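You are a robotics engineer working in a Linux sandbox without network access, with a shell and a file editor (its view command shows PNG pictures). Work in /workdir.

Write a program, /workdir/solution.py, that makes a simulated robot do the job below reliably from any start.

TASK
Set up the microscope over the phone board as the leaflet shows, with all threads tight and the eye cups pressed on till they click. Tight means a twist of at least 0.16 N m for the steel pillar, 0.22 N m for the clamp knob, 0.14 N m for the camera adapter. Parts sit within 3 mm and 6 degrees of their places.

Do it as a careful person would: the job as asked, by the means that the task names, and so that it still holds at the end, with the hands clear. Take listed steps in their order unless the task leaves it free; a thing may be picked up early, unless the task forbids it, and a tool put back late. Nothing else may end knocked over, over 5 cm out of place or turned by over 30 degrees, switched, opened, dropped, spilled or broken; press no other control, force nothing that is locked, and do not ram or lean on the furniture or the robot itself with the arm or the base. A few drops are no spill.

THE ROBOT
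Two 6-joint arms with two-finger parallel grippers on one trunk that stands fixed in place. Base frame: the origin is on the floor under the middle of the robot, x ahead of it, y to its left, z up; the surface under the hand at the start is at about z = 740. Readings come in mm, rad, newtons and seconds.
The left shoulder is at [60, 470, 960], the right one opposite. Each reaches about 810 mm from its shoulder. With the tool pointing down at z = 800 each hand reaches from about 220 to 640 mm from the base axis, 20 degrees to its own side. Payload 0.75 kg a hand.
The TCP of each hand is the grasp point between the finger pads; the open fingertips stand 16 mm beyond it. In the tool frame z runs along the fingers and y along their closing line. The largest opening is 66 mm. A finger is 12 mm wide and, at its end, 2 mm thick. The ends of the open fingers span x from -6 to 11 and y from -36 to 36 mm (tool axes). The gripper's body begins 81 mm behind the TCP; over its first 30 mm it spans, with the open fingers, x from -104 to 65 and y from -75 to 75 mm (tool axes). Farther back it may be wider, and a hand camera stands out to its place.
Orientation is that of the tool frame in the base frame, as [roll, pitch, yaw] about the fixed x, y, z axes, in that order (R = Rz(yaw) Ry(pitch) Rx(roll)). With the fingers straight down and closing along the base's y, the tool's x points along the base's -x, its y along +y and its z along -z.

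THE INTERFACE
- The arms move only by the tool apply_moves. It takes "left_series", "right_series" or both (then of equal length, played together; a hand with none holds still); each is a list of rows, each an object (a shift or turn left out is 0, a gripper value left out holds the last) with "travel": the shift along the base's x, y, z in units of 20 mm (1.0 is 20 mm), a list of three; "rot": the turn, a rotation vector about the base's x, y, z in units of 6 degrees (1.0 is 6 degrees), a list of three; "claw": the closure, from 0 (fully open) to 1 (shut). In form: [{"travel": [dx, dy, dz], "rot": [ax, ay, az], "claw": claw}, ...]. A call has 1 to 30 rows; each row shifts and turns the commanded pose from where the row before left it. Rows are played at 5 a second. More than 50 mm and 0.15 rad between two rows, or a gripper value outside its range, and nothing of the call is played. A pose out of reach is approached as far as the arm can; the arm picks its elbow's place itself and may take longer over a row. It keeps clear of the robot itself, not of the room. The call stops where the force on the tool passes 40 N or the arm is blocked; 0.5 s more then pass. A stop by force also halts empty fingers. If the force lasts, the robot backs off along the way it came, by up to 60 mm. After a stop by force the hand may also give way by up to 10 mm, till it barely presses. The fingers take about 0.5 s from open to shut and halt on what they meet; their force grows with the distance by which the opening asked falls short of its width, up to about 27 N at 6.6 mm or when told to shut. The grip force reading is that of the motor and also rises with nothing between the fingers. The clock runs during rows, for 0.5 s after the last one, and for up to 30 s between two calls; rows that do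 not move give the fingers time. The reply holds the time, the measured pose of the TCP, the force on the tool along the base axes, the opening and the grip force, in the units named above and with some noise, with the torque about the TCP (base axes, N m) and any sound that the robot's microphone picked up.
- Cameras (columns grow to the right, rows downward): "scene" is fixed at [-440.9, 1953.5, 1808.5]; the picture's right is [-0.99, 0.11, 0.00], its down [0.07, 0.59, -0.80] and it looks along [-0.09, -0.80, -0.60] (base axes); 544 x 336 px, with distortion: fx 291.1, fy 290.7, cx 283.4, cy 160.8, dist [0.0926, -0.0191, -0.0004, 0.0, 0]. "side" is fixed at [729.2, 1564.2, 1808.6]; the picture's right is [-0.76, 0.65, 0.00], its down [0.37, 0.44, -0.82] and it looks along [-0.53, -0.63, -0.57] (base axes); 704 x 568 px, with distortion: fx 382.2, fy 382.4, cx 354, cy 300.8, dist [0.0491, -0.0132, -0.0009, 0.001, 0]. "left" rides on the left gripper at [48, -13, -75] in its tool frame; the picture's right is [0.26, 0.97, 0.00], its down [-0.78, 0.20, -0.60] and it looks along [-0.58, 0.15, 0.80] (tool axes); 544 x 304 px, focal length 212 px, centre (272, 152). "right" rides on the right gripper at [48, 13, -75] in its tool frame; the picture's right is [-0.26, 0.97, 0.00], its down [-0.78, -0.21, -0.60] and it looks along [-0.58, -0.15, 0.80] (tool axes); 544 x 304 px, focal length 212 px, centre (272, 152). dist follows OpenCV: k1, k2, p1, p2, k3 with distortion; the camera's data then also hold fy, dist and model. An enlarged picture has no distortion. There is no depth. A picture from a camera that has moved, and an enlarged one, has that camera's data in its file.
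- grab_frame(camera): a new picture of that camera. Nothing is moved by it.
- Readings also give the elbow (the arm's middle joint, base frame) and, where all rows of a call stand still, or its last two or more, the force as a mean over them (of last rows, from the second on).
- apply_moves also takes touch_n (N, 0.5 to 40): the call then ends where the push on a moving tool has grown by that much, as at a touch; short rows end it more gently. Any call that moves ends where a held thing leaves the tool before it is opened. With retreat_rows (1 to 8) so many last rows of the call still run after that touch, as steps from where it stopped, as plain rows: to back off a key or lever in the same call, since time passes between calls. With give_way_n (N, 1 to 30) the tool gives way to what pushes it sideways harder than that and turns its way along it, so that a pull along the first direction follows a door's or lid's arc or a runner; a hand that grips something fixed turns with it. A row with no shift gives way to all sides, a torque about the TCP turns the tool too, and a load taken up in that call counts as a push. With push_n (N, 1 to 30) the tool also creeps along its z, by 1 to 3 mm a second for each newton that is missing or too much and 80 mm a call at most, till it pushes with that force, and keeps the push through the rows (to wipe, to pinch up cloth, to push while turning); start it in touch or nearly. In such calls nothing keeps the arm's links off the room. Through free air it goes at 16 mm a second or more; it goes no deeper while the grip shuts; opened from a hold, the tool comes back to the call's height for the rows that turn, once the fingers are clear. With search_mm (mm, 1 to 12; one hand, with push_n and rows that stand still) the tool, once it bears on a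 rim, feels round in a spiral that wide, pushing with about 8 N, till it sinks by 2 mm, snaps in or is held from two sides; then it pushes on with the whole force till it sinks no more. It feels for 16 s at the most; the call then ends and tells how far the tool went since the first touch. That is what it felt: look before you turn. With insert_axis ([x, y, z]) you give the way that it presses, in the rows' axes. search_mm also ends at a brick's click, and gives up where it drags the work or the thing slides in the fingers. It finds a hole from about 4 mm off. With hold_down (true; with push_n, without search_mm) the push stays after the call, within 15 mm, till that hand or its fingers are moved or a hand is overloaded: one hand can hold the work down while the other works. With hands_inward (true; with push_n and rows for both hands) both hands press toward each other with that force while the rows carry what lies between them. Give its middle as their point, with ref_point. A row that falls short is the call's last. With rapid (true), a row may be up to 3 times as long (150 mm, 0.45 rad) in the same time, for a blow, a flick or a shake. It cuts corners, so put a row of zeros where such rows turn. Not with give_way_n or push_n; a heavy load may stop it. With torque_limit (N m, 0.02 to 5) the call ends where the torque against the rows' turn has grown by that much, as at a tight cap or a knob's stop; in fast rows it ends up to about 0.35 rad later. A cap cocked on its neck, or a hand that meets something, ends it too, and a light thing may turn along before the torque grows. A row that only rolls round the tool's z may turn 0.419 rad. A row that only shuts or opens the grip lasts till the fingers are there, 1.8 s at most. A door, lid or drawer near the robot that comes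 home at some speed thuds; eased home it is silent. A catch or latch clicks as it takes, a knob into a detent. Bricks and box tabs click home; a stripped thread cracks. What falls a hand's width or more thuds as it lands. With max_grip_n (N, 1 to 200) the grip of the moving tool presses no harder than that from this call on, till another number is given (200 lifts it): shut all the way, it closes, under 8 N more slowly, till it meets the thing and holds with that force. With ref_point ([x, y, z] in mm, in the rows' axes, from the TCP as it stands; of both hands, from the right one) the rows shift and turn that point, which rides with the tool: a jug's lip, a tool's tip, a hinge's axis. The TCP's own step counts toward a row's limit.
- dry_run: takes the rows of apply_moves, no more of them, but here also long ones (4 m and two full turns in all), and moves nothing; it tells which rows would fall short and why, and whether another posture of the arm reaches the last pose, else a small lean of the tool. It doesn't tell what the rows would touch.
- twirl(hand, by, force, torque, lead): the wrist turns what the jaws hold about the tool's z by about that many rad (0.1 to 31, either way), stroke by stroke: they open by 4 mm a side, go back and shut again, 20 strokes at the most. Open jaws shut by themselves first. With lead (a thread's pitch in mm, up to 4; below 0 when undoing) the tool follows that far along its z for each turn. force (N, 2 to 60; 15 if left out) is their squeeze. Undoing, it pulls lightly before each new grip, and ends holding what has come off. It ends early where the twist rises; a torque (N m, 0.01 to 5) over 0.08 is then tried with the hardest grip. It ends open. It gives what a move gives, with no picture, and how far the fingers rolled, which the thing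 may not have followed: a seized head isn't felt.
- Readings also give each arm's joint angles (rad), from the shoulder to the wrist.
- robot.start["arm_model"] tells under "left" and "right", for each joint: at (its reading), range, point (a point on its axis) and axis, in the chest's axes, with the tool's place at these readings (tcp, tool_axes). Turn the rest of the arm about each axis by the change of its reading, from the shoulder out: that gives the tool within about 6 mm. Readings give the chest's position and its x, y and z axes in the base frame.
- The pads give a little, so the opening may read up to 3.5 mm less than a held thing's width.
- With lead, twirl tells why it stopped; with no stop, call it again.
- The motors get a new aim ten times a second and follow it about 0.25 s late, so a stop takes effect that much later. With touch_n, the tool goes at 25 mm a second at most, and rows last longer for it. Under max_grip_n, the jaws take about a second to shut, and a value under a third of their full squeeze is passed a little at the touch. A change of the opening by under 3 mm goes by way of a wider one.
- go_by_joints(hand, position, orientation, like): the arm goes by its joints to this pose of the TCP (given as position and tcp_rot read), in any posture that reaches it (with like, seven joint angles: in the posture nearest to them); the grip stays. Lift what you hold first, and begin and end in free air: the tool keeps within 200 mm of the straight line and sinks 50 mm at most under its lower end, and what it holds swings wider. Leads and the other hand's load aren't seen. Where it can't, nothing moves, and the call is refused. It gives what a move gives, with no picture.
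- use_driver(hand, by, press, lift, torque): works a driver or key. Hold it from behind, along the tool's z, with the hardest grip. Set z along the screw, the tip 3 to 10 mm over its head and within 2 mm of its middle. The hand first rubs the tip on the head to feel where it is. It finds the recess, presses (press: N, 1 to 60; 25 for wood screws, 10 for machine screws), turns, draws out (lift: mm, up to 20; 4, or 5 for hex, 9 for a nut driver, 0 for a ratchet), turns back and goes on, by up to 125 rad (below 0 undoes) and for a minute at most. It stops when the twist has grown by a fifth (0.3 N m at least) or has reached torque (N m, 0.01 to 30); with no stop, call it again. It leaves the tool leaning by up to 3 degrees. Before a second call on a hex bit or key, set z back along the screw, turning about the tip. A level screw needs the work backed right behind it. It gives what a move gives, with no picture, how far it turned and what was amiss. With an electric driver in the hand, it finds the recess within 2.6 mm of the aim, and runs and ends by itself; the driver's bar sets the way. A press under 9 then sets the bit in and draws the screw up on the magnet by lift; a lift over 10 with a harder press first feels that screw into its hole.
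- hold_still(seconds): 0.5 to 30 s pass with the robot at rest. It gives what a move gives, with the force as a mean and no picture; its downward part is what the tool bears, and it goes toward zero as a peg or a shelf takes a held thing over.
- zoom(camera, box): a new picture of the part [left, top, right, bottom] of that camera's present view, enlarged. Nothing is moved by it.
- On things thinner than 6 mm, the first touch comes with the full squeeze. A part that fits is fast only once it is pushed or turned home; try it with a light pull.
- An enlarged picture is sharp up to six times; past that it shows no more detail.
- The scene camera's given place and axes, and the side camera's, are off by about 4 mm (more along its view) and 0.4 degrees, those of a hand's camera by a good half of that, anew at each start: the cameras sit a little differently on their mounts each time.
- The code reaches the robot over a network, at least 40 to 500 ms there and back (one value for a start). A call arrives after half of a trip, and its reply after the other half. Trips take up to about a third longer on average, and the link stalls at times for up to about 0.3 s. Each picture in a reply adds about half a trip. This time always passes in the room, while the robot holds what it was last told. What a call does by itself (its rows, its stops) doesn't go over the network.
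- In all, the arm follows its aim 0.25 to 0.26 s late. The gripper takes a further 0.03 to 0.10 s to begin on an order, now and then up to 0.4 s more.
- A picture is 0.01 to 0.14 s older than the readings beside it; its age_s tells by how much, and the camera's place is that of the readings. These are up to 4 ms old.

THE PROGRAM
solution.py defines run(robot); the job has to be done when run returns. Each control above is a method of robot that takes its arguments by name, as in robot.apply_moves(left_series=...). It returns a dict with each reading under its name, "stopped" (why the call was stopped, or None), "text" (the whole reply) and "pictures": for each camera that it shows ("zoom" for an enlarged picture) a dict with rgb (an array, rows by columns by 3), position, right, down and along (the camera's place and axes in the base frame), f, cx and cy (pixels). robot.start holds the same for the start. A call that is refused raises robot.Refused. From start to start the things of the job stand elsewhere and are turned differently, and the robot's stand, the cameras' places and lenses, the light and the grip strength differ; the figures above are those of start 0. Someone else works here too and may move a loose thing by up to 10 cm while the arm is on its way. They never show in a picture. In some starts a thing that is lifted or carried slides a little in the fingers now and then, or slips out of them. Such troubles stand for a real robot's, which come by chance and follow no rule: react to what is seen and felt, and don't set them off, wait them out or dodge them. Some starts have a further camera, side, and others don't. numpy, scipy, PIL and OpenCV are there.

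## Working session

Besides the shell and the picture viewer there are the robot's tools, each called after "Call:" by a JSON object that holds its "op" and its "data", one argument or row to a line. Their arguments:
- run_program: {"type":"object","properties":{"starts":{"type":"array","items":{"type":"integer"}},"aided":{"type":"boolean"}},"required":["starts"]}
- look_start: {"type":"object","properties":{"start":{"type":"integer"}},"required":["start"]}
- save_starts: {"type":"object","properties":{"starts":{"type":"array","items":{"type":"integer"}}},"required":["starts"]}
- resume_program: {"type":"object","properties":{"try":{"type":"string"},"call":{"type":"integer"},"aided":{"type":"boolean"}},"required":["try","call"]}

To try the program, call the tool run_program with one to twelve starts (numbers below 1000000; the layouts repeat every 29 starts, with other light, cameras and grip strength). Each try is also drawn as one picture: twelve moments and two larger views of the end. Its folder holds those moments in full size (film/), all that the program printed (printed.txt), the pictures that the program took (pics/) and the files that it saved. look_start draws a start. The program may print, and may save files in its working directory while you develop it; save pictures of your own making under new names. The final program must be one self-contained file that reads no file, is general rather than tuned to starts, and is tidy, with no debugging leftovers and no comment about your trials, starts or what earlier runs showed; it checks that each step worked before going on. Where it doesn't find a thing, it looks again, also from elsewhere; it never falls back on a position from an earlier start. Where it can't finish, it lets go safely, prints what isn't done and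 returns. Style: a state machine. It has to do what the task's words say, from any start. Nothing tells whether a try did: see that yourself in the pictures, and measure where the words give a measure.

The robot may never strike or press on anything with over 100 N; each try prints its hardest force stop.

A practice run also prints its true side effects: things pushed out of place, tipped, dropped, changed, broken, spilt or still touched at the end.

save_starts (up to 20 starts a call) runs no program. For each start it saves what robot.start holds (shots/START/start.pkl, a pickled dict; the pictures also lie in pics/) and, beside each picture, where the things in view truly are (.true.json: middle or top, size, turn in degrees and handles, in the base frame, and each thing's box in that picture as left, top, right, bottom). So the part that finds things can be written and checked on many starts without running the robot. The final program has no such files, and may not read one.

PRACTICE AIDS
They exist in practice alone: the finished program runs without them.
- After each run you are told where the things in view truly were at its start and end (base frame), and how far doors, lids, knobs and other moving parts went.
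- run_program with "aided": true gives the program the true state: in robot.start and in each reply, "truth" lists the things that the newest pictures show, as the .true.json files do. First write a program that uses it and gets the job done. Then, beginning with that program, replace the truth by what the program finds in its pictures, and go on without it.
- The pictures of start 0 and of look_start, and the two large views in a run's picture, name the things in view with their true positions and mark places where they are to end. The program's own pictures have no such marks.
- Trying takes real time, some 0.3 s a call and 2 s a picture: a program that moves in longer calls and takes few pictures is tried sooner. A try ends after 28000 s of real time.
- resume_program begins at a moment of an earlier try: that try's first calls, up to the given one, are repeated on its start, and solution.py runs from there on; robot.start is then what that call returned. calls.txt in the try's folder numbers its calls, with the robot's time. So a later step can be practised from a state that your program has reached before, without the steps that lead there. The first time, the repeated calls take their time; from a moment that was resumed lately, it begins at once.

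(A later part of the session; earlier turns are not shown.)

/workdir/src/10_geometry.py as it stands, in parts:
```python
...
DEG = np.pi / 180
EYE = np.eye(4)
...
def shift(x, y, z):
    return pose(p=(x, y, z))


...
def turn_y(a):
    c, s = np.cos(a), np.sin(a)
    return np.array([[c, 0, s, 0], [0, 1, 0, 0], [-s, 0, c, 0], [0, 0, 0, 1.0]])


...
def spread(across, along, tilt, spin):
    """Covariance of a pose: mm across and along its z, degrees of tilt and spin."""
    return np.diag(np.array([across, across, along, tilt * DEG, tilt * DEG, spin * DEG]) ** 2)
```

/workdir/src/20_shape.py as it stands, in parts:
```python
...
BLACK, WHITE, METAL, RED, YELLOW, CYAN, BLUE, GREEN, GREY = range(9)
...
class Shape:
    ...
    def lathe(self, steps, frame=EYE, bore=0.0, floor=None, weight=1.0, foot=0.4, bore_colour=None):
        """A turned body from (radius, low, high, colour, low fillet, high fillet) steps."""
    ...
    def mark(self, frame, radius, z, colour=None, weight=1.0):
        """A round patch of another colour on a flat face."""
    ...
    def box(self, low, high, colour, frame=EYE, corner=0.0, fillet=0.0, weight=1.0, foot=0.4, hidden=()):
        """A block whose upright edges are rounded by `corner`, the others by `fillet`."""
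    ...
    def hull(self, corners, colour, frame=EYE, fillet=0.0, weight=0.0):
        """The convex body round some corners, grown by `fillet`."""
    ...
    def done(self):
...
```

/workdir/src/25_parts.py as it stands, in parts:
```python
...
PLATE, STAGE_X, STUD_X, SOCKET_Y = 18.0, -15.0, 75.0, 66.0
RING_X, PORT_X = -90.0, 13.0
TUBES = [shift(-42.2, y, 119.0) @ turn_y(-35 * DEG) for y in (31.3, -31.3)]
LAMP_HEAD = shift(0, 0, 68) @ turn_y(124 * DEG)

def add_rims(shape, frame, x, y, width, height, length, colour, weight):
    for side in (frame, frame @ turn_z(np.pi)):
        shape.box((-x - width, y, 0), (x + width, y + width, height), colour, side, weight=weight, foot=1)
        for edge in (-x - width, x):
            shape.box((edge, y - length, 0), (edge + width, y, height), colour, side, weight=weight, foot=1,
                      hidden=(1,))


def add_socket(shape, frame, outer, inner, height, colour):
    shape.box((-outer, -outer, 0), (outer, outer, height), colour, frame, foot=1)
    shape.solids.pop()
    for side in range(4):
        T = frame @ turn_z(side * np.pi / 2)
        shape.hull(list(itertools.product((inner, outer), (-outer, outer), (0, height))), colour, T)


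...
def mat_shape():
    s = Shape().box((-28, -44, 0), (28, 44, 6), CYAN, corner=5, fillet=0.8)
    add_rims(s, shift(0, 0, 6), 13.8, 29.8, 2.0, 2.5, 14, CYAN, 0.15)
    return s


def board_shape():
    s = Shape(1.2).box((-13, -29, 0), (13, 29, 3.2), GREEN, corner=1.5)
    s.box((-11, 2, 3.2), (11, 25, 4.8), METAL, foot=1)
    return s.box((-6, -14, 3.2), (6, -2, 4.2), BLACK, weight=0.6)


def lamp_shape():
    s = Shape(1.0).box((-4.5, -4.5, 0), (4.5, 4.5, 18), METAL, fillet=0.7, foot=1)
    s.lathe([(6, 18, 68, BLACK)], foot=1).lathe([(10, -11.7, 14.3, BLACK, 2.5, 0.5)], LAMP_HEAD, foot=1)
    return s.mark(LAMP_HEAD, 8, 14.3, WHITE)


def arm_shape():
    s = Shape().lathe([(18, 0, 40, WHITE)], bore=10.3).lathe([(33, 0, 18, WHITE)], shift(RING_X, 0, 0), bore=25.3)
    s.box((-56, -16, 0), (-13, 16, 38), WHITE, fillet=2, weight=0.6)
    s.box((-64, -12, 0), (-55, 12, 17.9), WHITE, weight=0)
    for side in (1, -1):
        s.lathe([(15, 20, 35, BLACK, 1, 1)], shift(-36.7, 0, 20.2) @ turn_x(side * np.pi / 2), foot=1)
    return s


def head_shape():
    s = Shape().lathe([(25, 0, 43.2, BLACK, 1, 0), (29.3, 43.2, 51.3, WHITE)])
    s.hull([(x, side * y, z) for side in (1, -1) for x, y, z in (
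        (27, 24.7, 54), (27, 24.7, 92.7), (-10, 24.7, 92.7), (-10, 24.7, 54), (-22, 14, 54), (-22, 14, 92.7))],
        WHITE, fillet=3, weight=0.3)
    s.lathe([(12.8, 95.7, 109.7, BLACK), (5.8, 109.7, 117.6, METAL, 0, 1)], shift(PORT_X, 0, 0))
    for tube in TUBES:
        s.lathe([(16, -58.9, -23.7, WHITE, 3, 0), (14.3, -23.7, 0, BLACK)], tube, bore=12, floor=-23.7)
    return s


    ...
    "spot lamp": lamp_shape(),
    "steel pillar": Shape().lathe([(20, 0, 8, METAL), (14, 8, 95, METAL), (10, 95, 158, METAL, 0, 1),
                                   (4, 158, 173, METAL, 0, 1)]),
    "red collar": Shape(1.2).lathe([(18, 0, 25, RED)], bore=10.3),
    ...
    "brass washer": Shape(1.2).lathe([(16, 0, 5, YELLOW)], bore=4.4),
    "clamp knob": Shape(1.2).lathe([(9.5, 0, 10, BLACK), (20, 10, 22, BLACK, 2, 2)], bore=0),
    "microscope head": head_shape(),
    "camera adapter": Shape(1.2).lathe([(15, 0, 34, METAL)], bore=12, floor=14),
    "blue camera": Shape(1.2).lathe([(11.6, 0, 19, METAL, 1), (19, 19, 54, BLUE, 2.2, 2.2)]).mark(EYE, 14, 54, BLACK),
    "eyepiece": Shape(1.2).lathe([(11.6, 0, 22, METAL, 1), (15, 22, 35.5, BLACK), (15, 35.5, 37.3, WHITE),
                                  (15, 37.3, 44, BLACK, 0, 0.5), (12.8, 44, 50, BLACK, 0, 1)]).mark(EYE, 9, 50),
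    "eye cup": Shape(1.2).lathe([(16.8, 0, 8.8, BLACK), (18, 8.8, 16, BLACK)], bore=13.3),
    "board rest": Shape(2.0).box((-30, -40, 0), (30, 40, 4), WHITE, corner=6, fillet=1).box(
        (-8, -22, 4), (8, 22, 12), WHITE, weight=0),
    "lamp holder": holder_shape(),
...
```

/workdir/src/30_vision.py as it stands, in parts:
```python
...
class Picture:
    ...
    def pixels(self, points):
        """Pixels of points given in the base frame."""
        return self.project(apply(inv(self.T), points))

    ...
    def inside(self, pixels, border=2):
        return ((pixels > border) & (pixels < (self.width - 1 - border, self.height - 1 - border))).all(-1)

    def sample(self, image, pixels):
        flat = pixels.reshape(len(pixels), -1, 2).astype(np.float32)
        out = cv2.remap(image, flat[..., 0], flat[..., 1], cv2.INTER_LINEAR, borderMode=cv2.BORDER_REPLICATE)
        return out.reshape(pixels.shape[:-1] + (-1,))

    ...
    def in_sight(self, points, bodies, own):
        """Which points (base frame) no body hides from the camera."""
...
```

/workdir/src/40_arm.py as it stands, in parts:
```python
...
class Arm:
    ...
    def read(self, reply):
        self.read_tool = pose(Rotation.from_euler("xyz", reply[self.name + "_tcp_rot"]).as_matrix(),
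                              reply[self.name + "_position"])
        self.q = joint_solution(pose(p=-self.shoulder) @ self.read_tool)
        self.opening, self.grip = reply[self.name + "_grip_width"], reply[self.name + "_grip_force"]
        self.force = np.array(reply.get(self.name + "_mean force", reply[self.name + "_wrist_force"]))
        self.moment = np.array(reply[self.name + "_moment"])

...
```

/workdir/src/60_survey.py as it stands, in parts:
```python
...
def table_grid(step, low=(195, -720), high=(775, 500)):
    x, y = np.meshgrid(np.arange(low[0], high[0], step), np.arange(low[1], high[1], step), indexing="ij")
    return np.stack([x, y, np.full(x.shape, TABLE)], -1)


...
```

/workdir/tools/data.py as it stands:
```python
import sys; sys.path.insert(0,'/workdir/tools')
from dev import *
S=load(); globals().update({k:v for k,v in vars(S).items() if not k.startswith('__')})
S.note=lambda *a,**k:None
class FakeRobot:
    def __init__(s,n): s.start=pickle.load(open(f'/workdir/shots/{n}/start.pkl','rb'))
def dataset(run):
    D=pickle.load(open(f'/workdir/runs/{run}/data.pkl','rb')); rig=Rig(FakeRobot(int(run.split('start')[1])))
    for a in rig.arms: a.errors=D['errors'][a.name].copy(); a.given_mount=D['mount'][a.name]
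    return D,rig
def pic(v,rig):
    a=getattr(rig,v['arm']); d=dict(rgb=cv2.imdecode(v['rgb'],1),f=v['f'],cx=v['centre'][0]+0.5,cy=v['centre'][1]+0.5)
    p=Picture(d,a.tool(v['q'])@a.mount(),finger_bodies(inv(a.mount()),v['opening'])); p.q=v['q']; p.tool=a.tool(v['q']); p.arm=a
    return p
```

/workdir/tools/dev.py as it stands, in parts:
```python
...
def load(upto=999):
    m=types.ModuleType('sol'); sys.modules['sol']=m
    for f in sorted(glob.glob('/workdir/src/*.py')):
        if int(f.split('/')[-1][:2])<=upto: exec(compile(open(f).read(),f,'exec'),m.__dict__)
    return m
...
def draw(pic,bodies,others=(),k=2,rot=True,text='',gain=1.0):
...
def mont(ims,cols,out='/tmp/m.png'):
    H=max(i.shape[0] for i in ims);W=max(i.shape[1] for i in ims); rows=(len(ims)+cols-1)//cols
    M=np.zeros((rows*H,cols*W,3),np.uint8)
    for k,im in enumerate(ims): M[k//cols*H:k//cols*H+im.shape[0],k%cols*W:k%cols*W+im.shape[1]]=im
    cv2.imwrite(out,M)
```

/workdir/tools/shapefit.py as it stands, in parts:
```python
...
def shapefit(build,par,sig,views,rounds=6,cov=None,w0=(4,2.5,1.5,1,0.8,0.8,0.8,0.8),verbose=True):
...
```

View /tmp/m.png

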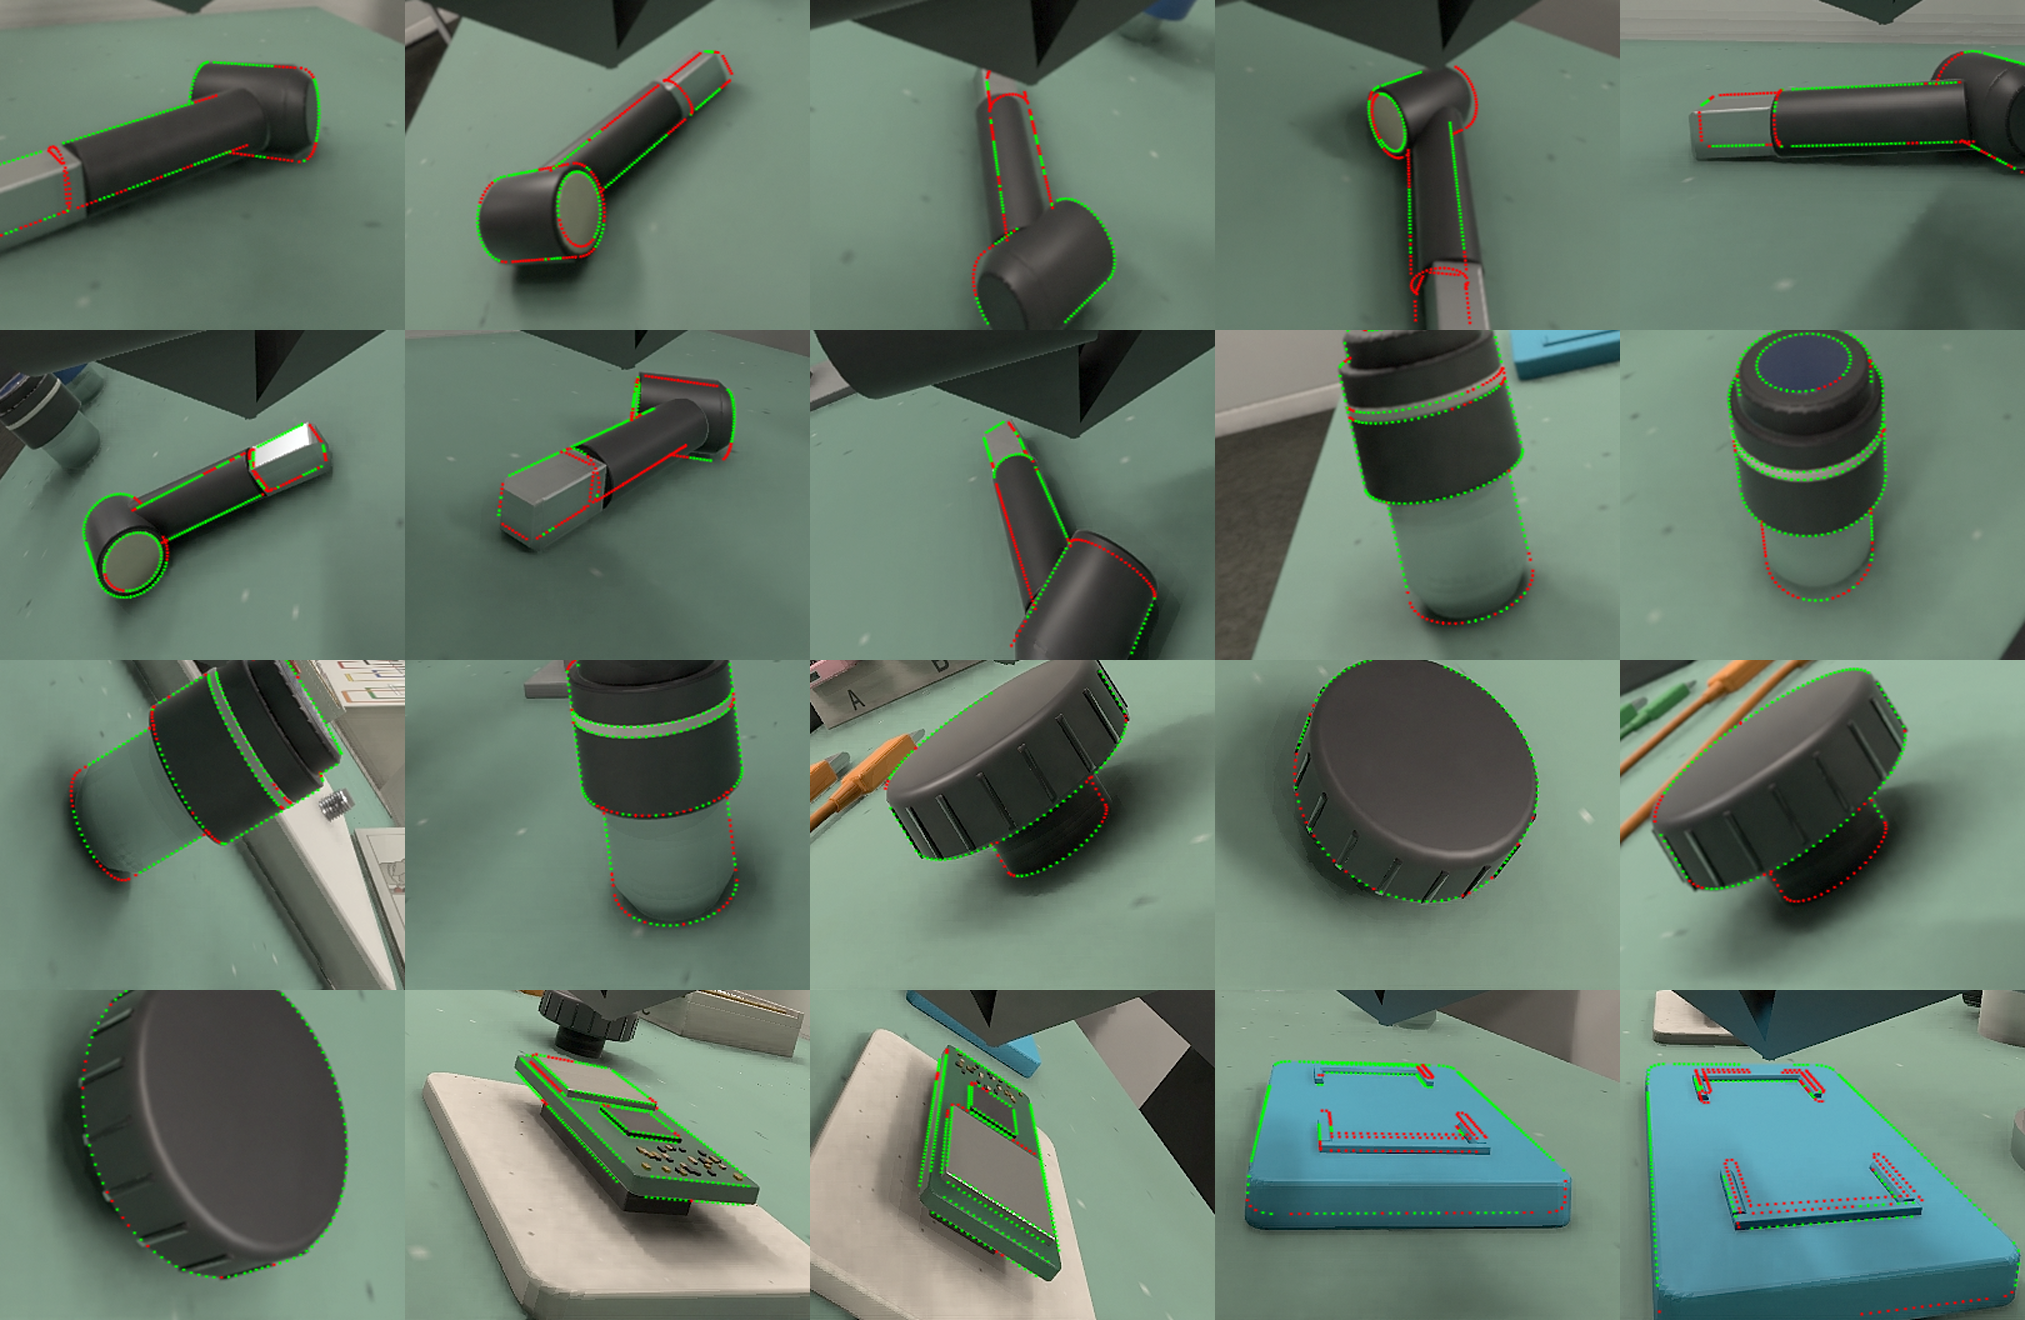

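```bash
cd /workdir; cat > /tmp/b.py <<'E'
import sys; sys.path.insert(0,'/workdir/tools')
from data import *
import shapefit as SF, models as M
C=pickle.load(open('/workdir/tools/close.pkl','rb')); rigs={}
def views(name):
    out=[]
    for run,t,v,T,Tv in C:
        if t['name']==name and not (name=='eyepiece' and t['centre'][1]==-528):
            if run not in rigs: rigs[run]=dataset(run)[1]
            out.append((pic(v,rigs[run]),Tv))
    return out
def lamp(a,sl,sr,hz,ha,hr,h0,h1,lr,f0,pf):
    s=Shape(1.0)
    s.box((-a,-a,0),(a,a,sl),METAL,fillet=pf,foot=1); s.lathe([(sr,sl,hz-2,BLACK)],foot=1)
    F=shift(0,0,hz)@turn_y(ha*DEG); s.lathe([(hr,-h0,h1,BLACK,f0,0.5)],F,foot=1); s.mark(F,lr,h1,WHITE)
    return s.done()
def mat(a,b,h,c,f,ix,iy,w,rh,al):
    s=Shape().box((-a,-b,0),(a,b,h),CYAN,corner=c,fillet=f,foot=0.6); add_rims(s,shift(0,0,h),ix,iy,w,rh,al,CYAN,0.5); return s.done()
def board(a,b,h,s0,s1,sw,sh,c0,c1,cw,ch):
    s=Shape(1.2).box((-a,-b,0),(a,b,h),GREEN,corner=1.5,foot=1)
    s.box((-sw,s0,h),(sw,s1,sh),METAL,foot=1); s.box((-cw,c0,h),(cw,c1,ch),BLACK,weight=0.6); return s.done()
def eyepiece(r0,h0,r1,b0,b1,h1,r2,h2,lr,f0,f1):
    s=Shape(1.2).lathe([(r0,0,h0,METAL,f0),(r1,h0,b0,BLACK,f1),(r1,b0,b1,WHITE),(r1,b1,h1,BLACK,0,0.5),(r2,h1,h2,BLACK,0,1)]); s.mark(EYE,lr,h2,BLUE,0.6); return s.done()
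def head(br,bh,fr,fh,xb,xf,xf2,w,w2,zt,z0,px,pr,ph,sr,sh,tx,ty,tz,ta,t0,t1,wr,kr,kb,f):
    s=Shape()
    s.lathe([(br,0,bh,BLACK,2,0),(fr,bh,fh,WHITE)])
    s.hull([(x,sg*y,z) for sg in (1,-1) for x,y,z in ((xb,w,z0),(xb,w,zt),(xf,w,zt),(xf,w,z0),(xf2,w2,z0),(xf2,w2,zt))],WHITE,fillet=f,weight=0.5)
    s.lathe([(pr,zt+f,ph,BLACK),(sr,ph,sh,METAL,0,1)],shift(px,0,0))
    for sg in (1,-1): s.lathe([(wr,-t0,-t1,WHITE,2,0),(kr,-t1,0,BLACK)],shift(tx,sg*ty,tz)@turn_y(-ta*DEG),bore=kb,floor=-23)
    return s.done()
jobs=dict(
 lamp=('spot lamp',lamp,dict(a=5,sl=18,sr=7,hz=68,ha=120,hr=10,h0=13,h1=13,lr=8.3,f0=3,pf=0.5),{'*':1.5,'hr':0,'ha':6},spread(2,2,3,5)),
 mat=('stage mat',mat,dict(a=28,b=44,h=7.6,c=4,f=0.8,ix=13.8,iy=29.8,w=2,rh=1.5,al=14),{'*':1,'a':0,'b':0},spread(1.5,2,.4,1)),
 board=('phone board',board,dict(a=13,b=29,h=3.2,s0=2,s1=25,sw=11,sh=4.8,c0=-14,c1=-2,cw=6,ch=4.2),{'*':1,'b':0},spread(1.5,1.5,.4,1)),
 eyepiece=('eyepiece',eyepiece,dict(r0=11.6,h0=22,r1=15,b0=35.5,b1=37.3,h1=44,r2=12.8,h2=50,lr=9,f0=2.5,f1=0.5),{'*':1,'r1':0,'h2':0},spread(1.5,1.5,.4,1)),
 head=('microscope head',head,dict(br=25,bh=43.2,fr=29.3,fh=51.3,xb=27,xf=-10,xf2=-22,w=24.7,w2=14,zt=92.7,z0=54,px=13,pr=12.8,ph=109.7,sr=5.8,sh=117.6,tx=-42.2,ty=31.3,tz=119,ta=35,t0=58.9,t1=23.7,wr=16,kr=14.3,kb=12,f=3),{'*':1.5},spread(1,1,.3,1)),
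 knob=('clamp knob',M.knob,dict(r0=9.5,h0=10,r1=20,h1=22,f=2),{'*':1,'h1':0.1},spread(1,1,.3,1)),
 pillar=('steel pillar',M.pillar,dict(r0=20,h0=8,r1=14,h1=95,r2=10,h2=158,r3=4,h3=173),{'*':1,'h3':0.2},spread(1,1,.3,1)),
 arm=('focus arm',M.arm,dict(sr=18,sb=10.3,sh=40,rx=90,rr=33,rb=25.3,rh=18,b0=13,b1=56,bw=16,bh=38,kx=36.7,kz=20.2,kr=15,k0=20,k1=35),{'*':1,'sh':0.1},spread(1,1,.3,1)),
 camera=('blue camera',M.camera,dict(r0=11.6,h0=19,r1=19,h1=54,lr=14,f=2.2),{'*':1,'r1':0},spread(1,1,.3,1)),
 adapter=('camera adapter',M.adapter,dict(r=15,h=34,b=12,fl=14),{'*':1,'h':0},spread(1,1,.3,1)),
 cup=('eye cup',M.cup,dict(r0=16.8,h0=8.8,r1=18,h1=16,b=13.3),{'*':1,'r1':0},spread(1,1,.3,1)),
 collar=('red collar',M.collar,dict(r=18,h=25,b=10.3),{'*':1,'h':0},spread(1,1,.3,1)),
 washer=('brass washer',M.washer,dict(r=16,h=5,b=4.4),{'*':1,'r':0},spread(1,1,.3,1)))
R={}
for k in sys.argv[1:]:
    name,b,par,sig,cov=jobs[k]; V=views(name); print(k)
    par,bodies=SF.shapefit(b,par,sig,V,rounds=9,cov=cov,w0=(5,4,3,2,1.5,1,0.8)); sh=b(**par); print('bbox',sh.high-sh.low,sh.low)
    ims=[draw(v[0],[bd],k=1,gain=1.5) for v,bd in zip(V,bodies)]; pickle.dump(ims,open(f'/tmp/ims_{k}.pkl','wb'))
E
export OMP_NUM_THREADS=1; python /tmp/b.py lamp mat board eyepiece knob pillar camera adapter cup collar washer > /tmp/o1 & python /tmp/b.py head arm > /tmp/o2; wait; cat /tmp/o1 /tmp/o2; cp /tmp/b.py tools/refit.py
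```

```text
lamp
a=5.03(0.03), sl=19.30(0.21), sr=6.88(0.03), hz=69.39(0.30), ha=124.64(0.41), h0=8.89(0.24), h1=17.41(0.16), lr=8.56(0.08), f0=5.70(0.49), pf=-0.06(0.24)
shares [0.75 0.78 0.81 0.86 0.85 0.72 0.81 0.77 0.86 0.87 0.82 0.84]
bbox [30.93 19.62 81.45] [-11.96  -9.81   0.  ]
mat
h=7.93(0.12), c=3.68(0.32), f=0.52(0.21), ix=13.59(0.09), iy=29.73(0.12), w=2.27(0.10), rh=-0.03(0.06), al=12.64(0.29)
shares [0.85 0.87 0.88 0.91 0.83 0.81]
bbox [56.   88.    7.93] [-28. -44.   0.]
board
a=12.96(0.04), h=3.20(1.00), s0=3.10(0.06), s1=25.35(0.06), sw=11.03(0.04), sh=4.60(0.04), c0=-13.94(0.09), c1=-2.05(0.10), cw=5.93(0.07), ch=4.15(0.06)
shares [0.88 0.94 0.96 0.87 0.79 0.89 0.84 0.87 0.86 0.9  0.93 0.97]
bbox [25.92 58.    4.6 ] [-12.96 -29.     0.  ]
eyepiece
r0=11.61(0.05), h0=21.28(0.16), b0=35.66(0.08), b1=37.93(0.08), h1=44.14(0.18), r2=12.87(0.07), lr=9.11(0.11), f0=2.67(0.34), f1=1.14(0.34)
shares [0.87 0.85 0.78 0.84 0.88 0.82]
bbox [29.74 29.74 50.  ] [-14.87 -14.87   0.  ]
knob
r0=9.73(0.08), h0=10.27(0.13), r1=19.80(0.06), h1=22.02(0.08), f=1.28(0.21)
shares [0.81 0.78 0.81 0.82 0.87 0.8 ]
bbox [39.42 39.42 22.02] [-19.71 -19.71   0.  ]
pillar
r0=19.95(0.14), h0=7.94(0.31), r1=13.90(0.06), h1=95.66(0.26), r2=9.91(0.07), h2=158.18(0.34), r3=3.69(0.15), h3=173.01(0.18)
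shares [0.83 0.8  0.8  0.76 0.74 0.53 0.78 0.81 0.67 0.83 0.86 0.75]
bbox [ 39.7   39.7  173.01] [-19.85 -19.85   0.  ]
camera
r0=11.55(0.12), h0=18.86(0.25), h1=54.17(0.24), lr=14.15(0.09), f=2.01(0.25)
shares [0.84 0.9  0.82 0.49]
bbox [37.82 37.82 54.17] [-18.91 -18.91   0.  ]
adapter
r=14.93(0.04), b=11.75(0.05), fl=14.00(1.00)
shares [0.83 0.86 0.9  0.9 ]
bbox [29.61 29.61 34.  ] [-14.8 -14.8   0. ]
cup
r0=16.54(0.04), h0=8.98(0.06), h1=16.03(0.05), b=13.24(0.02)
shares [0.93 0.94 0.93 0.91 0.95 0.92 0.94 0.9 ]
bbox [35.77 35.77 16.03] [-17.89 -17.89   0.  ]
collar
r=17.94(0.04), b=10.26(0.03)
shares [0.94 0.95 0.98 0.97 0.96 0.96]
bbox [35.65 35.65 25.  ] [-17.83 -17.83   0.  ]
washer
h=5.00(0.04), b=4.39(0.05)
shares [0.96 0.96 0.94 0.94 0.96 0.95]
bbox [31.8 31.8  5. ] [-15.9 -15.9   0. ]
head
br=24.80(0.07), bh=43.76(0.19), fr=29.04(0.10), fh=52.12(0.19), xb=26.48(0.43), xf=-9.98(1.42), xf2=-19.61(0.44), w=24.01(0.41), w2=14.06(1.26), zt=92.48(0.50), z0=54.82(0.44), px=12.38(0.14), pr=12.83(0.06), ph=110.19(0.21), sr=5.09(0.14), sh=118.31(0.29), tx=-42.60(0.15), ty=31.21(0.06), tz=119.37(0.19), ta=34.86(0.13), t0=59.56(0.22), t1=23.76(0.09), wr=15.99(0.05), kr=14.44(0.04), kb=11.72(0.05), f=3.66(0.49)
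shares [0.76 0.74 0.67 0.75 0.72 0.69 0.74 0.81 0.71 0.76 0.78 0.83 0.75 0.75]
bbox [ 83.36  94.2  126.76] [-53.21 -47.1    0.  ]
arm
sr=18.02(0.06), sb=9.95(0.08), sh=40.05(0.08), rx=90.25(0.16), rr=33.14(0.08), rb=25.12(0.07), rh=17.99(0.10), b0=13.29(0.23), b1=56.15(0.20), bw=16.15(0.16), bh=38.11(0.16), kx=37.11(0.12), kz=20.03(0.11), kr=15.10(0.07), k0=19.84(0.13), k1=34.63(0.11)
shares [0.88 0.88 0.91 0.86 0.77 0.9  0.87 0.81 0.88 0.86 0.9  0.84]
bbox [141.24  69.26  40.05] [-123.33  -34.63    0.  ]
```

```bash
cd /workdir; python - <<'E'
s=open('src/25_parts.py').read()
def rep(a,b):
    global s
    assert a in s,a
    s=s.replace(a,b)
rep("RING_X, PORT_X = -90.0, 13.0","RING_X, PORT_X = -90.0, 12.4")
rep("shift(-42.2, y, 119.0) @ turn_y(-35 * DEG) for y in (31.3, -31.3)","shift(-42.6, y, 119.4) @ turn_y(-35 * DEG) for y in (31.2, -31.2)")
rep("LAMP_HEAD = shift(0, 0, 68) @ turn_y(124 * DEG)","LAMP_HEAD = shift(0, 0, 69.3) @ turn_y(125 * DEG)")
rep('''box((-28, -44, 0), (28, 44, 6), CYAN, corner=5, fillet=0.8)
    add_rims(s, shift(0, 0, 6), 13.8, 29.8, 2.0, 2.5, 14, CYAN, 0.15)''','''box((-28, -44, 0), (28, 44, 8), CYAN, corner=3.8, fillet=0.6, foot=0.6)
    add_rims(s, shift(0, 0, 8), 13.6, 29.6, 2.0, 1.2, 13, CYAN, 0.15)''')
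rep("(13, 29, 3.2), GREEN, corner=1.5)","(13, 29, 3.2), GREEN, corner=1.5, foot=0.8)")
rep("s.box((-11, 2, 3.2), (11, 25, 4.8), METAL, foot=1)","s.box((-11, 3.1, 3.2), (11, 25.3, 4.6), METAL, foot=1)")
rep('''box((-4.5, -4.5, 0), (4.5, 4.5, 18), METAL, fillet=0.7, foot=1)
    s.lathe([(6, 18, 68, BLACK)], foot=1).lathe([(10, -11.7, 14.3, BLACK, 2.5, 0.5)], LAMP_HEAD, foot=1)
    return s.mark(LAMP_HEAD, 8, 14.3, WHITE)''','''box((-5, -5, 0), (5, 5, 19.3), METAL, fillet=0.2, foot=1)
    s.lathe([(6.9, 19.3, 67, BLACK)], foot=1).lathe([(10, -8.7, 17.4, BLACK, 4.5, 0.5)], LAMP_HEAD, foot=1)
    return s.mark(LAMP_HEAD, 8.5, 17.4, WHITE)''')
rep("lathe([(18, 0, 40, WHITE)], bore=10.3).lathe([(33, 0, 18, WHITE)], shift(RING_X, 0, 0), bore=25.3)","lathe([(18, 0, 40, WHITE)], bore=10.2).lathe([(33.1, 0, 18, WHITE)], shift(RING_X, 0, 0), bore=25.1)")
rep("(15, 20, 35, BLACK, 1, 1)], shift(-36.7, 0, 20.2)","(15, 20, 34.7, BLACK, 1, 1)], shift(-37, 0, 20)")
rep("[(25, 0, 43.2, BLACK, 1, 0), (29.3, 43.2, 51.3, WHITE)]","[(24.8, 0, 44, BLACK, 2, 0), (29, 44, 52, WHITE)]")
rep('''        (27, 24.7, 54), (27, 24.7, 92.7), (-10, 24.7, 92.7), (-10, 24.7, 54), (-22, 14, 54), (-22, 14, 92.7))],
        WHITE, fillet=3, weight=0.3)''','''        (26.5, 24, 55), (26.5, 24, 92.4), (-10, 24, 92.4), (-10, 24, 55), (-19.6, 14, 55), (-19.6, 14, 92.4))],
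        WHITE, fillet=3.6, weight=0.3)''')
rep("[(12.8, 95.7, 109.7, BLACK), (5.8, 109.7, 117.6, METAL, 0, 1)]","[(12.9, 96, 110, BLACK), (5.1, 110, 118.2, METAL, 0, 1)]")
rep("[(16, -58.9, -23.7, WHITE, 3, 0), (14.3, -23.7, 0, BLACK)], tube, bore=12, floor=-23.7)","[(16, -59.5, -23.8, WHITE, 2, 0), (14.45, -23.8, 0, BLACK)], tube, bore=11.8, floor=-23)")
rep("(14, 8, 95, METAL), (10, 95, 158, METAL, 0, 1),\n                                   (4, 158, 173, METAL, 0, 1)]","(14, 8, 95.3, METAL), (9.95, 95.3, 158, METAL, 0, 1),\n                                   (3.8, 158, 173, METAL, 0, 1)]")
rep("[(9.5, 0, 10, BLACK), (20, 10, 22, BLACK, 2, 2)], bore=0)","[(9.8, 0, 10.2, BLACK), (19.8, 10.2, 22, BLACK, 1.3, 1.3)])")
rep("lathe([(15, 0, 34, METAL)], bore=12, floor=14)","lathe([(15, 0, 34, METAL)], bore=11.8, floor=14)")
rep("[(11.6, 0, 19, METAL, 1), (19, 19, 54, BLUE, 2.2, 2.2)]","[(11.6, 0, 19, METAL, 2.5), (19, 19, 54, BLUE, 2, 2)]")
rep('''[(11.6, 0, 22, METAL, 1), (15, 22, 35.5, BLACK), (15, 35.5, 37.3, WHITE),
                                  (15, 37.3, 44, BLACK, 0, 0.5), (12.8, 44, 50, BLACK, 0, 1)]''','''[(11.6, 0, 21.5, METAL, 2.7), (15, 21.5, 35.7, BLACK, 1), (15, 35.7, 37.9, WHITE),
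                                  (15, 37.9, 44, BLACK, 0, 0.5), (12.9, 44, 50, BLACK, 0, 1)]''')
rep("[(16.8, 0, 8.8, BLACK), (18, 8.8, 16, BLACK)], bore=13.3","[(16.55, 0, 9, BLACK), (18, 9, 16, BLACK)], bore=13.25")
rep("(-8, -22, 4), (8, 22, 12), WHITE, weight=0)","(-6, -20, 4), (6, 20, 12), BLACK, weight=0)")
open('src/25_parts.py','w').write(s)
E
cat > /tmp/c.py <<'E'
import sys; sys.path.insert(0,'/workdir/tools')
from data import *
import shapefit as SF
# holder, rest and leaflet from survey and close views
C=pickle.load(open('/workdir/tools/close.pkl','rb')); rigs={r:dataset(r) for r in('014_start13','014_start18','014_start0')}
def rest(a,b,h,c,ra,rb): return Shape(2.0).box((-a,-b,0),(a,b,h),WHITE,corner=c,fillet=0.7).box((-ra,-rb,h),(ra,rb,12),BLACK,weight=1,foot=1).box((-13,-29,12),(13,29,15.2),GREEN,corner=1.5).done()
V=[(pic(v,rigs[run][1]),Tv@shift(0,0,-12)) for run,t,v,T,Tv in C if t['name']=='phone board']
par,b=SF.shapefit(rest,dict(a=30,b=40,h=4,c=6,ra=6,rb=20),{'*':2,'a':0,'b':0},V,rounds=8,cov=spread(1,1,.3,1),w0=(8,6,4,3,2,1))
ims=[draw(v[0],[bd],k=1,gain=1.5) for v,bd in zip(V,b)][:3]
def holder(a,b,h,y,o,i,sh):
    s=Shape(2.0).box((-a,-b,0),(a,b,h),GREY,fillet=0.5)
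    for sg in(1,-1): add_socket(s,shift(0,sg*y,h),o,i,sh,GREY)
    return s.done()
V=[]
for run in('014_start13','014_start18'):
    D,rig=rigs[run]; T=D['base']@shift(50,-300,0)
    P=[pic(v,rig) for v in D['views'] if v['arm']=='right' and v['tag']!='cal']
    # top view
    g=table_grid(1,(380,-560),(680,-260)); acc=[]
    for p in P:
        if p.f>430: continue
        px=p.pixels(g); ok=p.inside(px)&p.in_sight(g.reshape(-1,3),[],None).reshape(g.shape[:2]); im=p.sample(p.rgb,px).astype(float); im[~ok]=np.nan; acc.append(im)
    ims.append(np.nan_to_num(np.nanmedian(acc,0)).astype(np.uint8)[::-1,::-1,::-1]); print(D['base'][:3,3])
mont(ims,3)
E
python /tmp/c.py 2>&1 | grep -v -i warn
```

```text
h=5.25(0.06), c=5.90(0.27), ra=7.10(0.12), rb=20.24(0.15)
shares [0.82 0.92 0.94 0.96 0.75 0.88 0.87 0.85 0.79 0.83 0.94 0.96]
[522.5  -63.74 740.  ]
[ 462.63 -113.72  740.  ]
```

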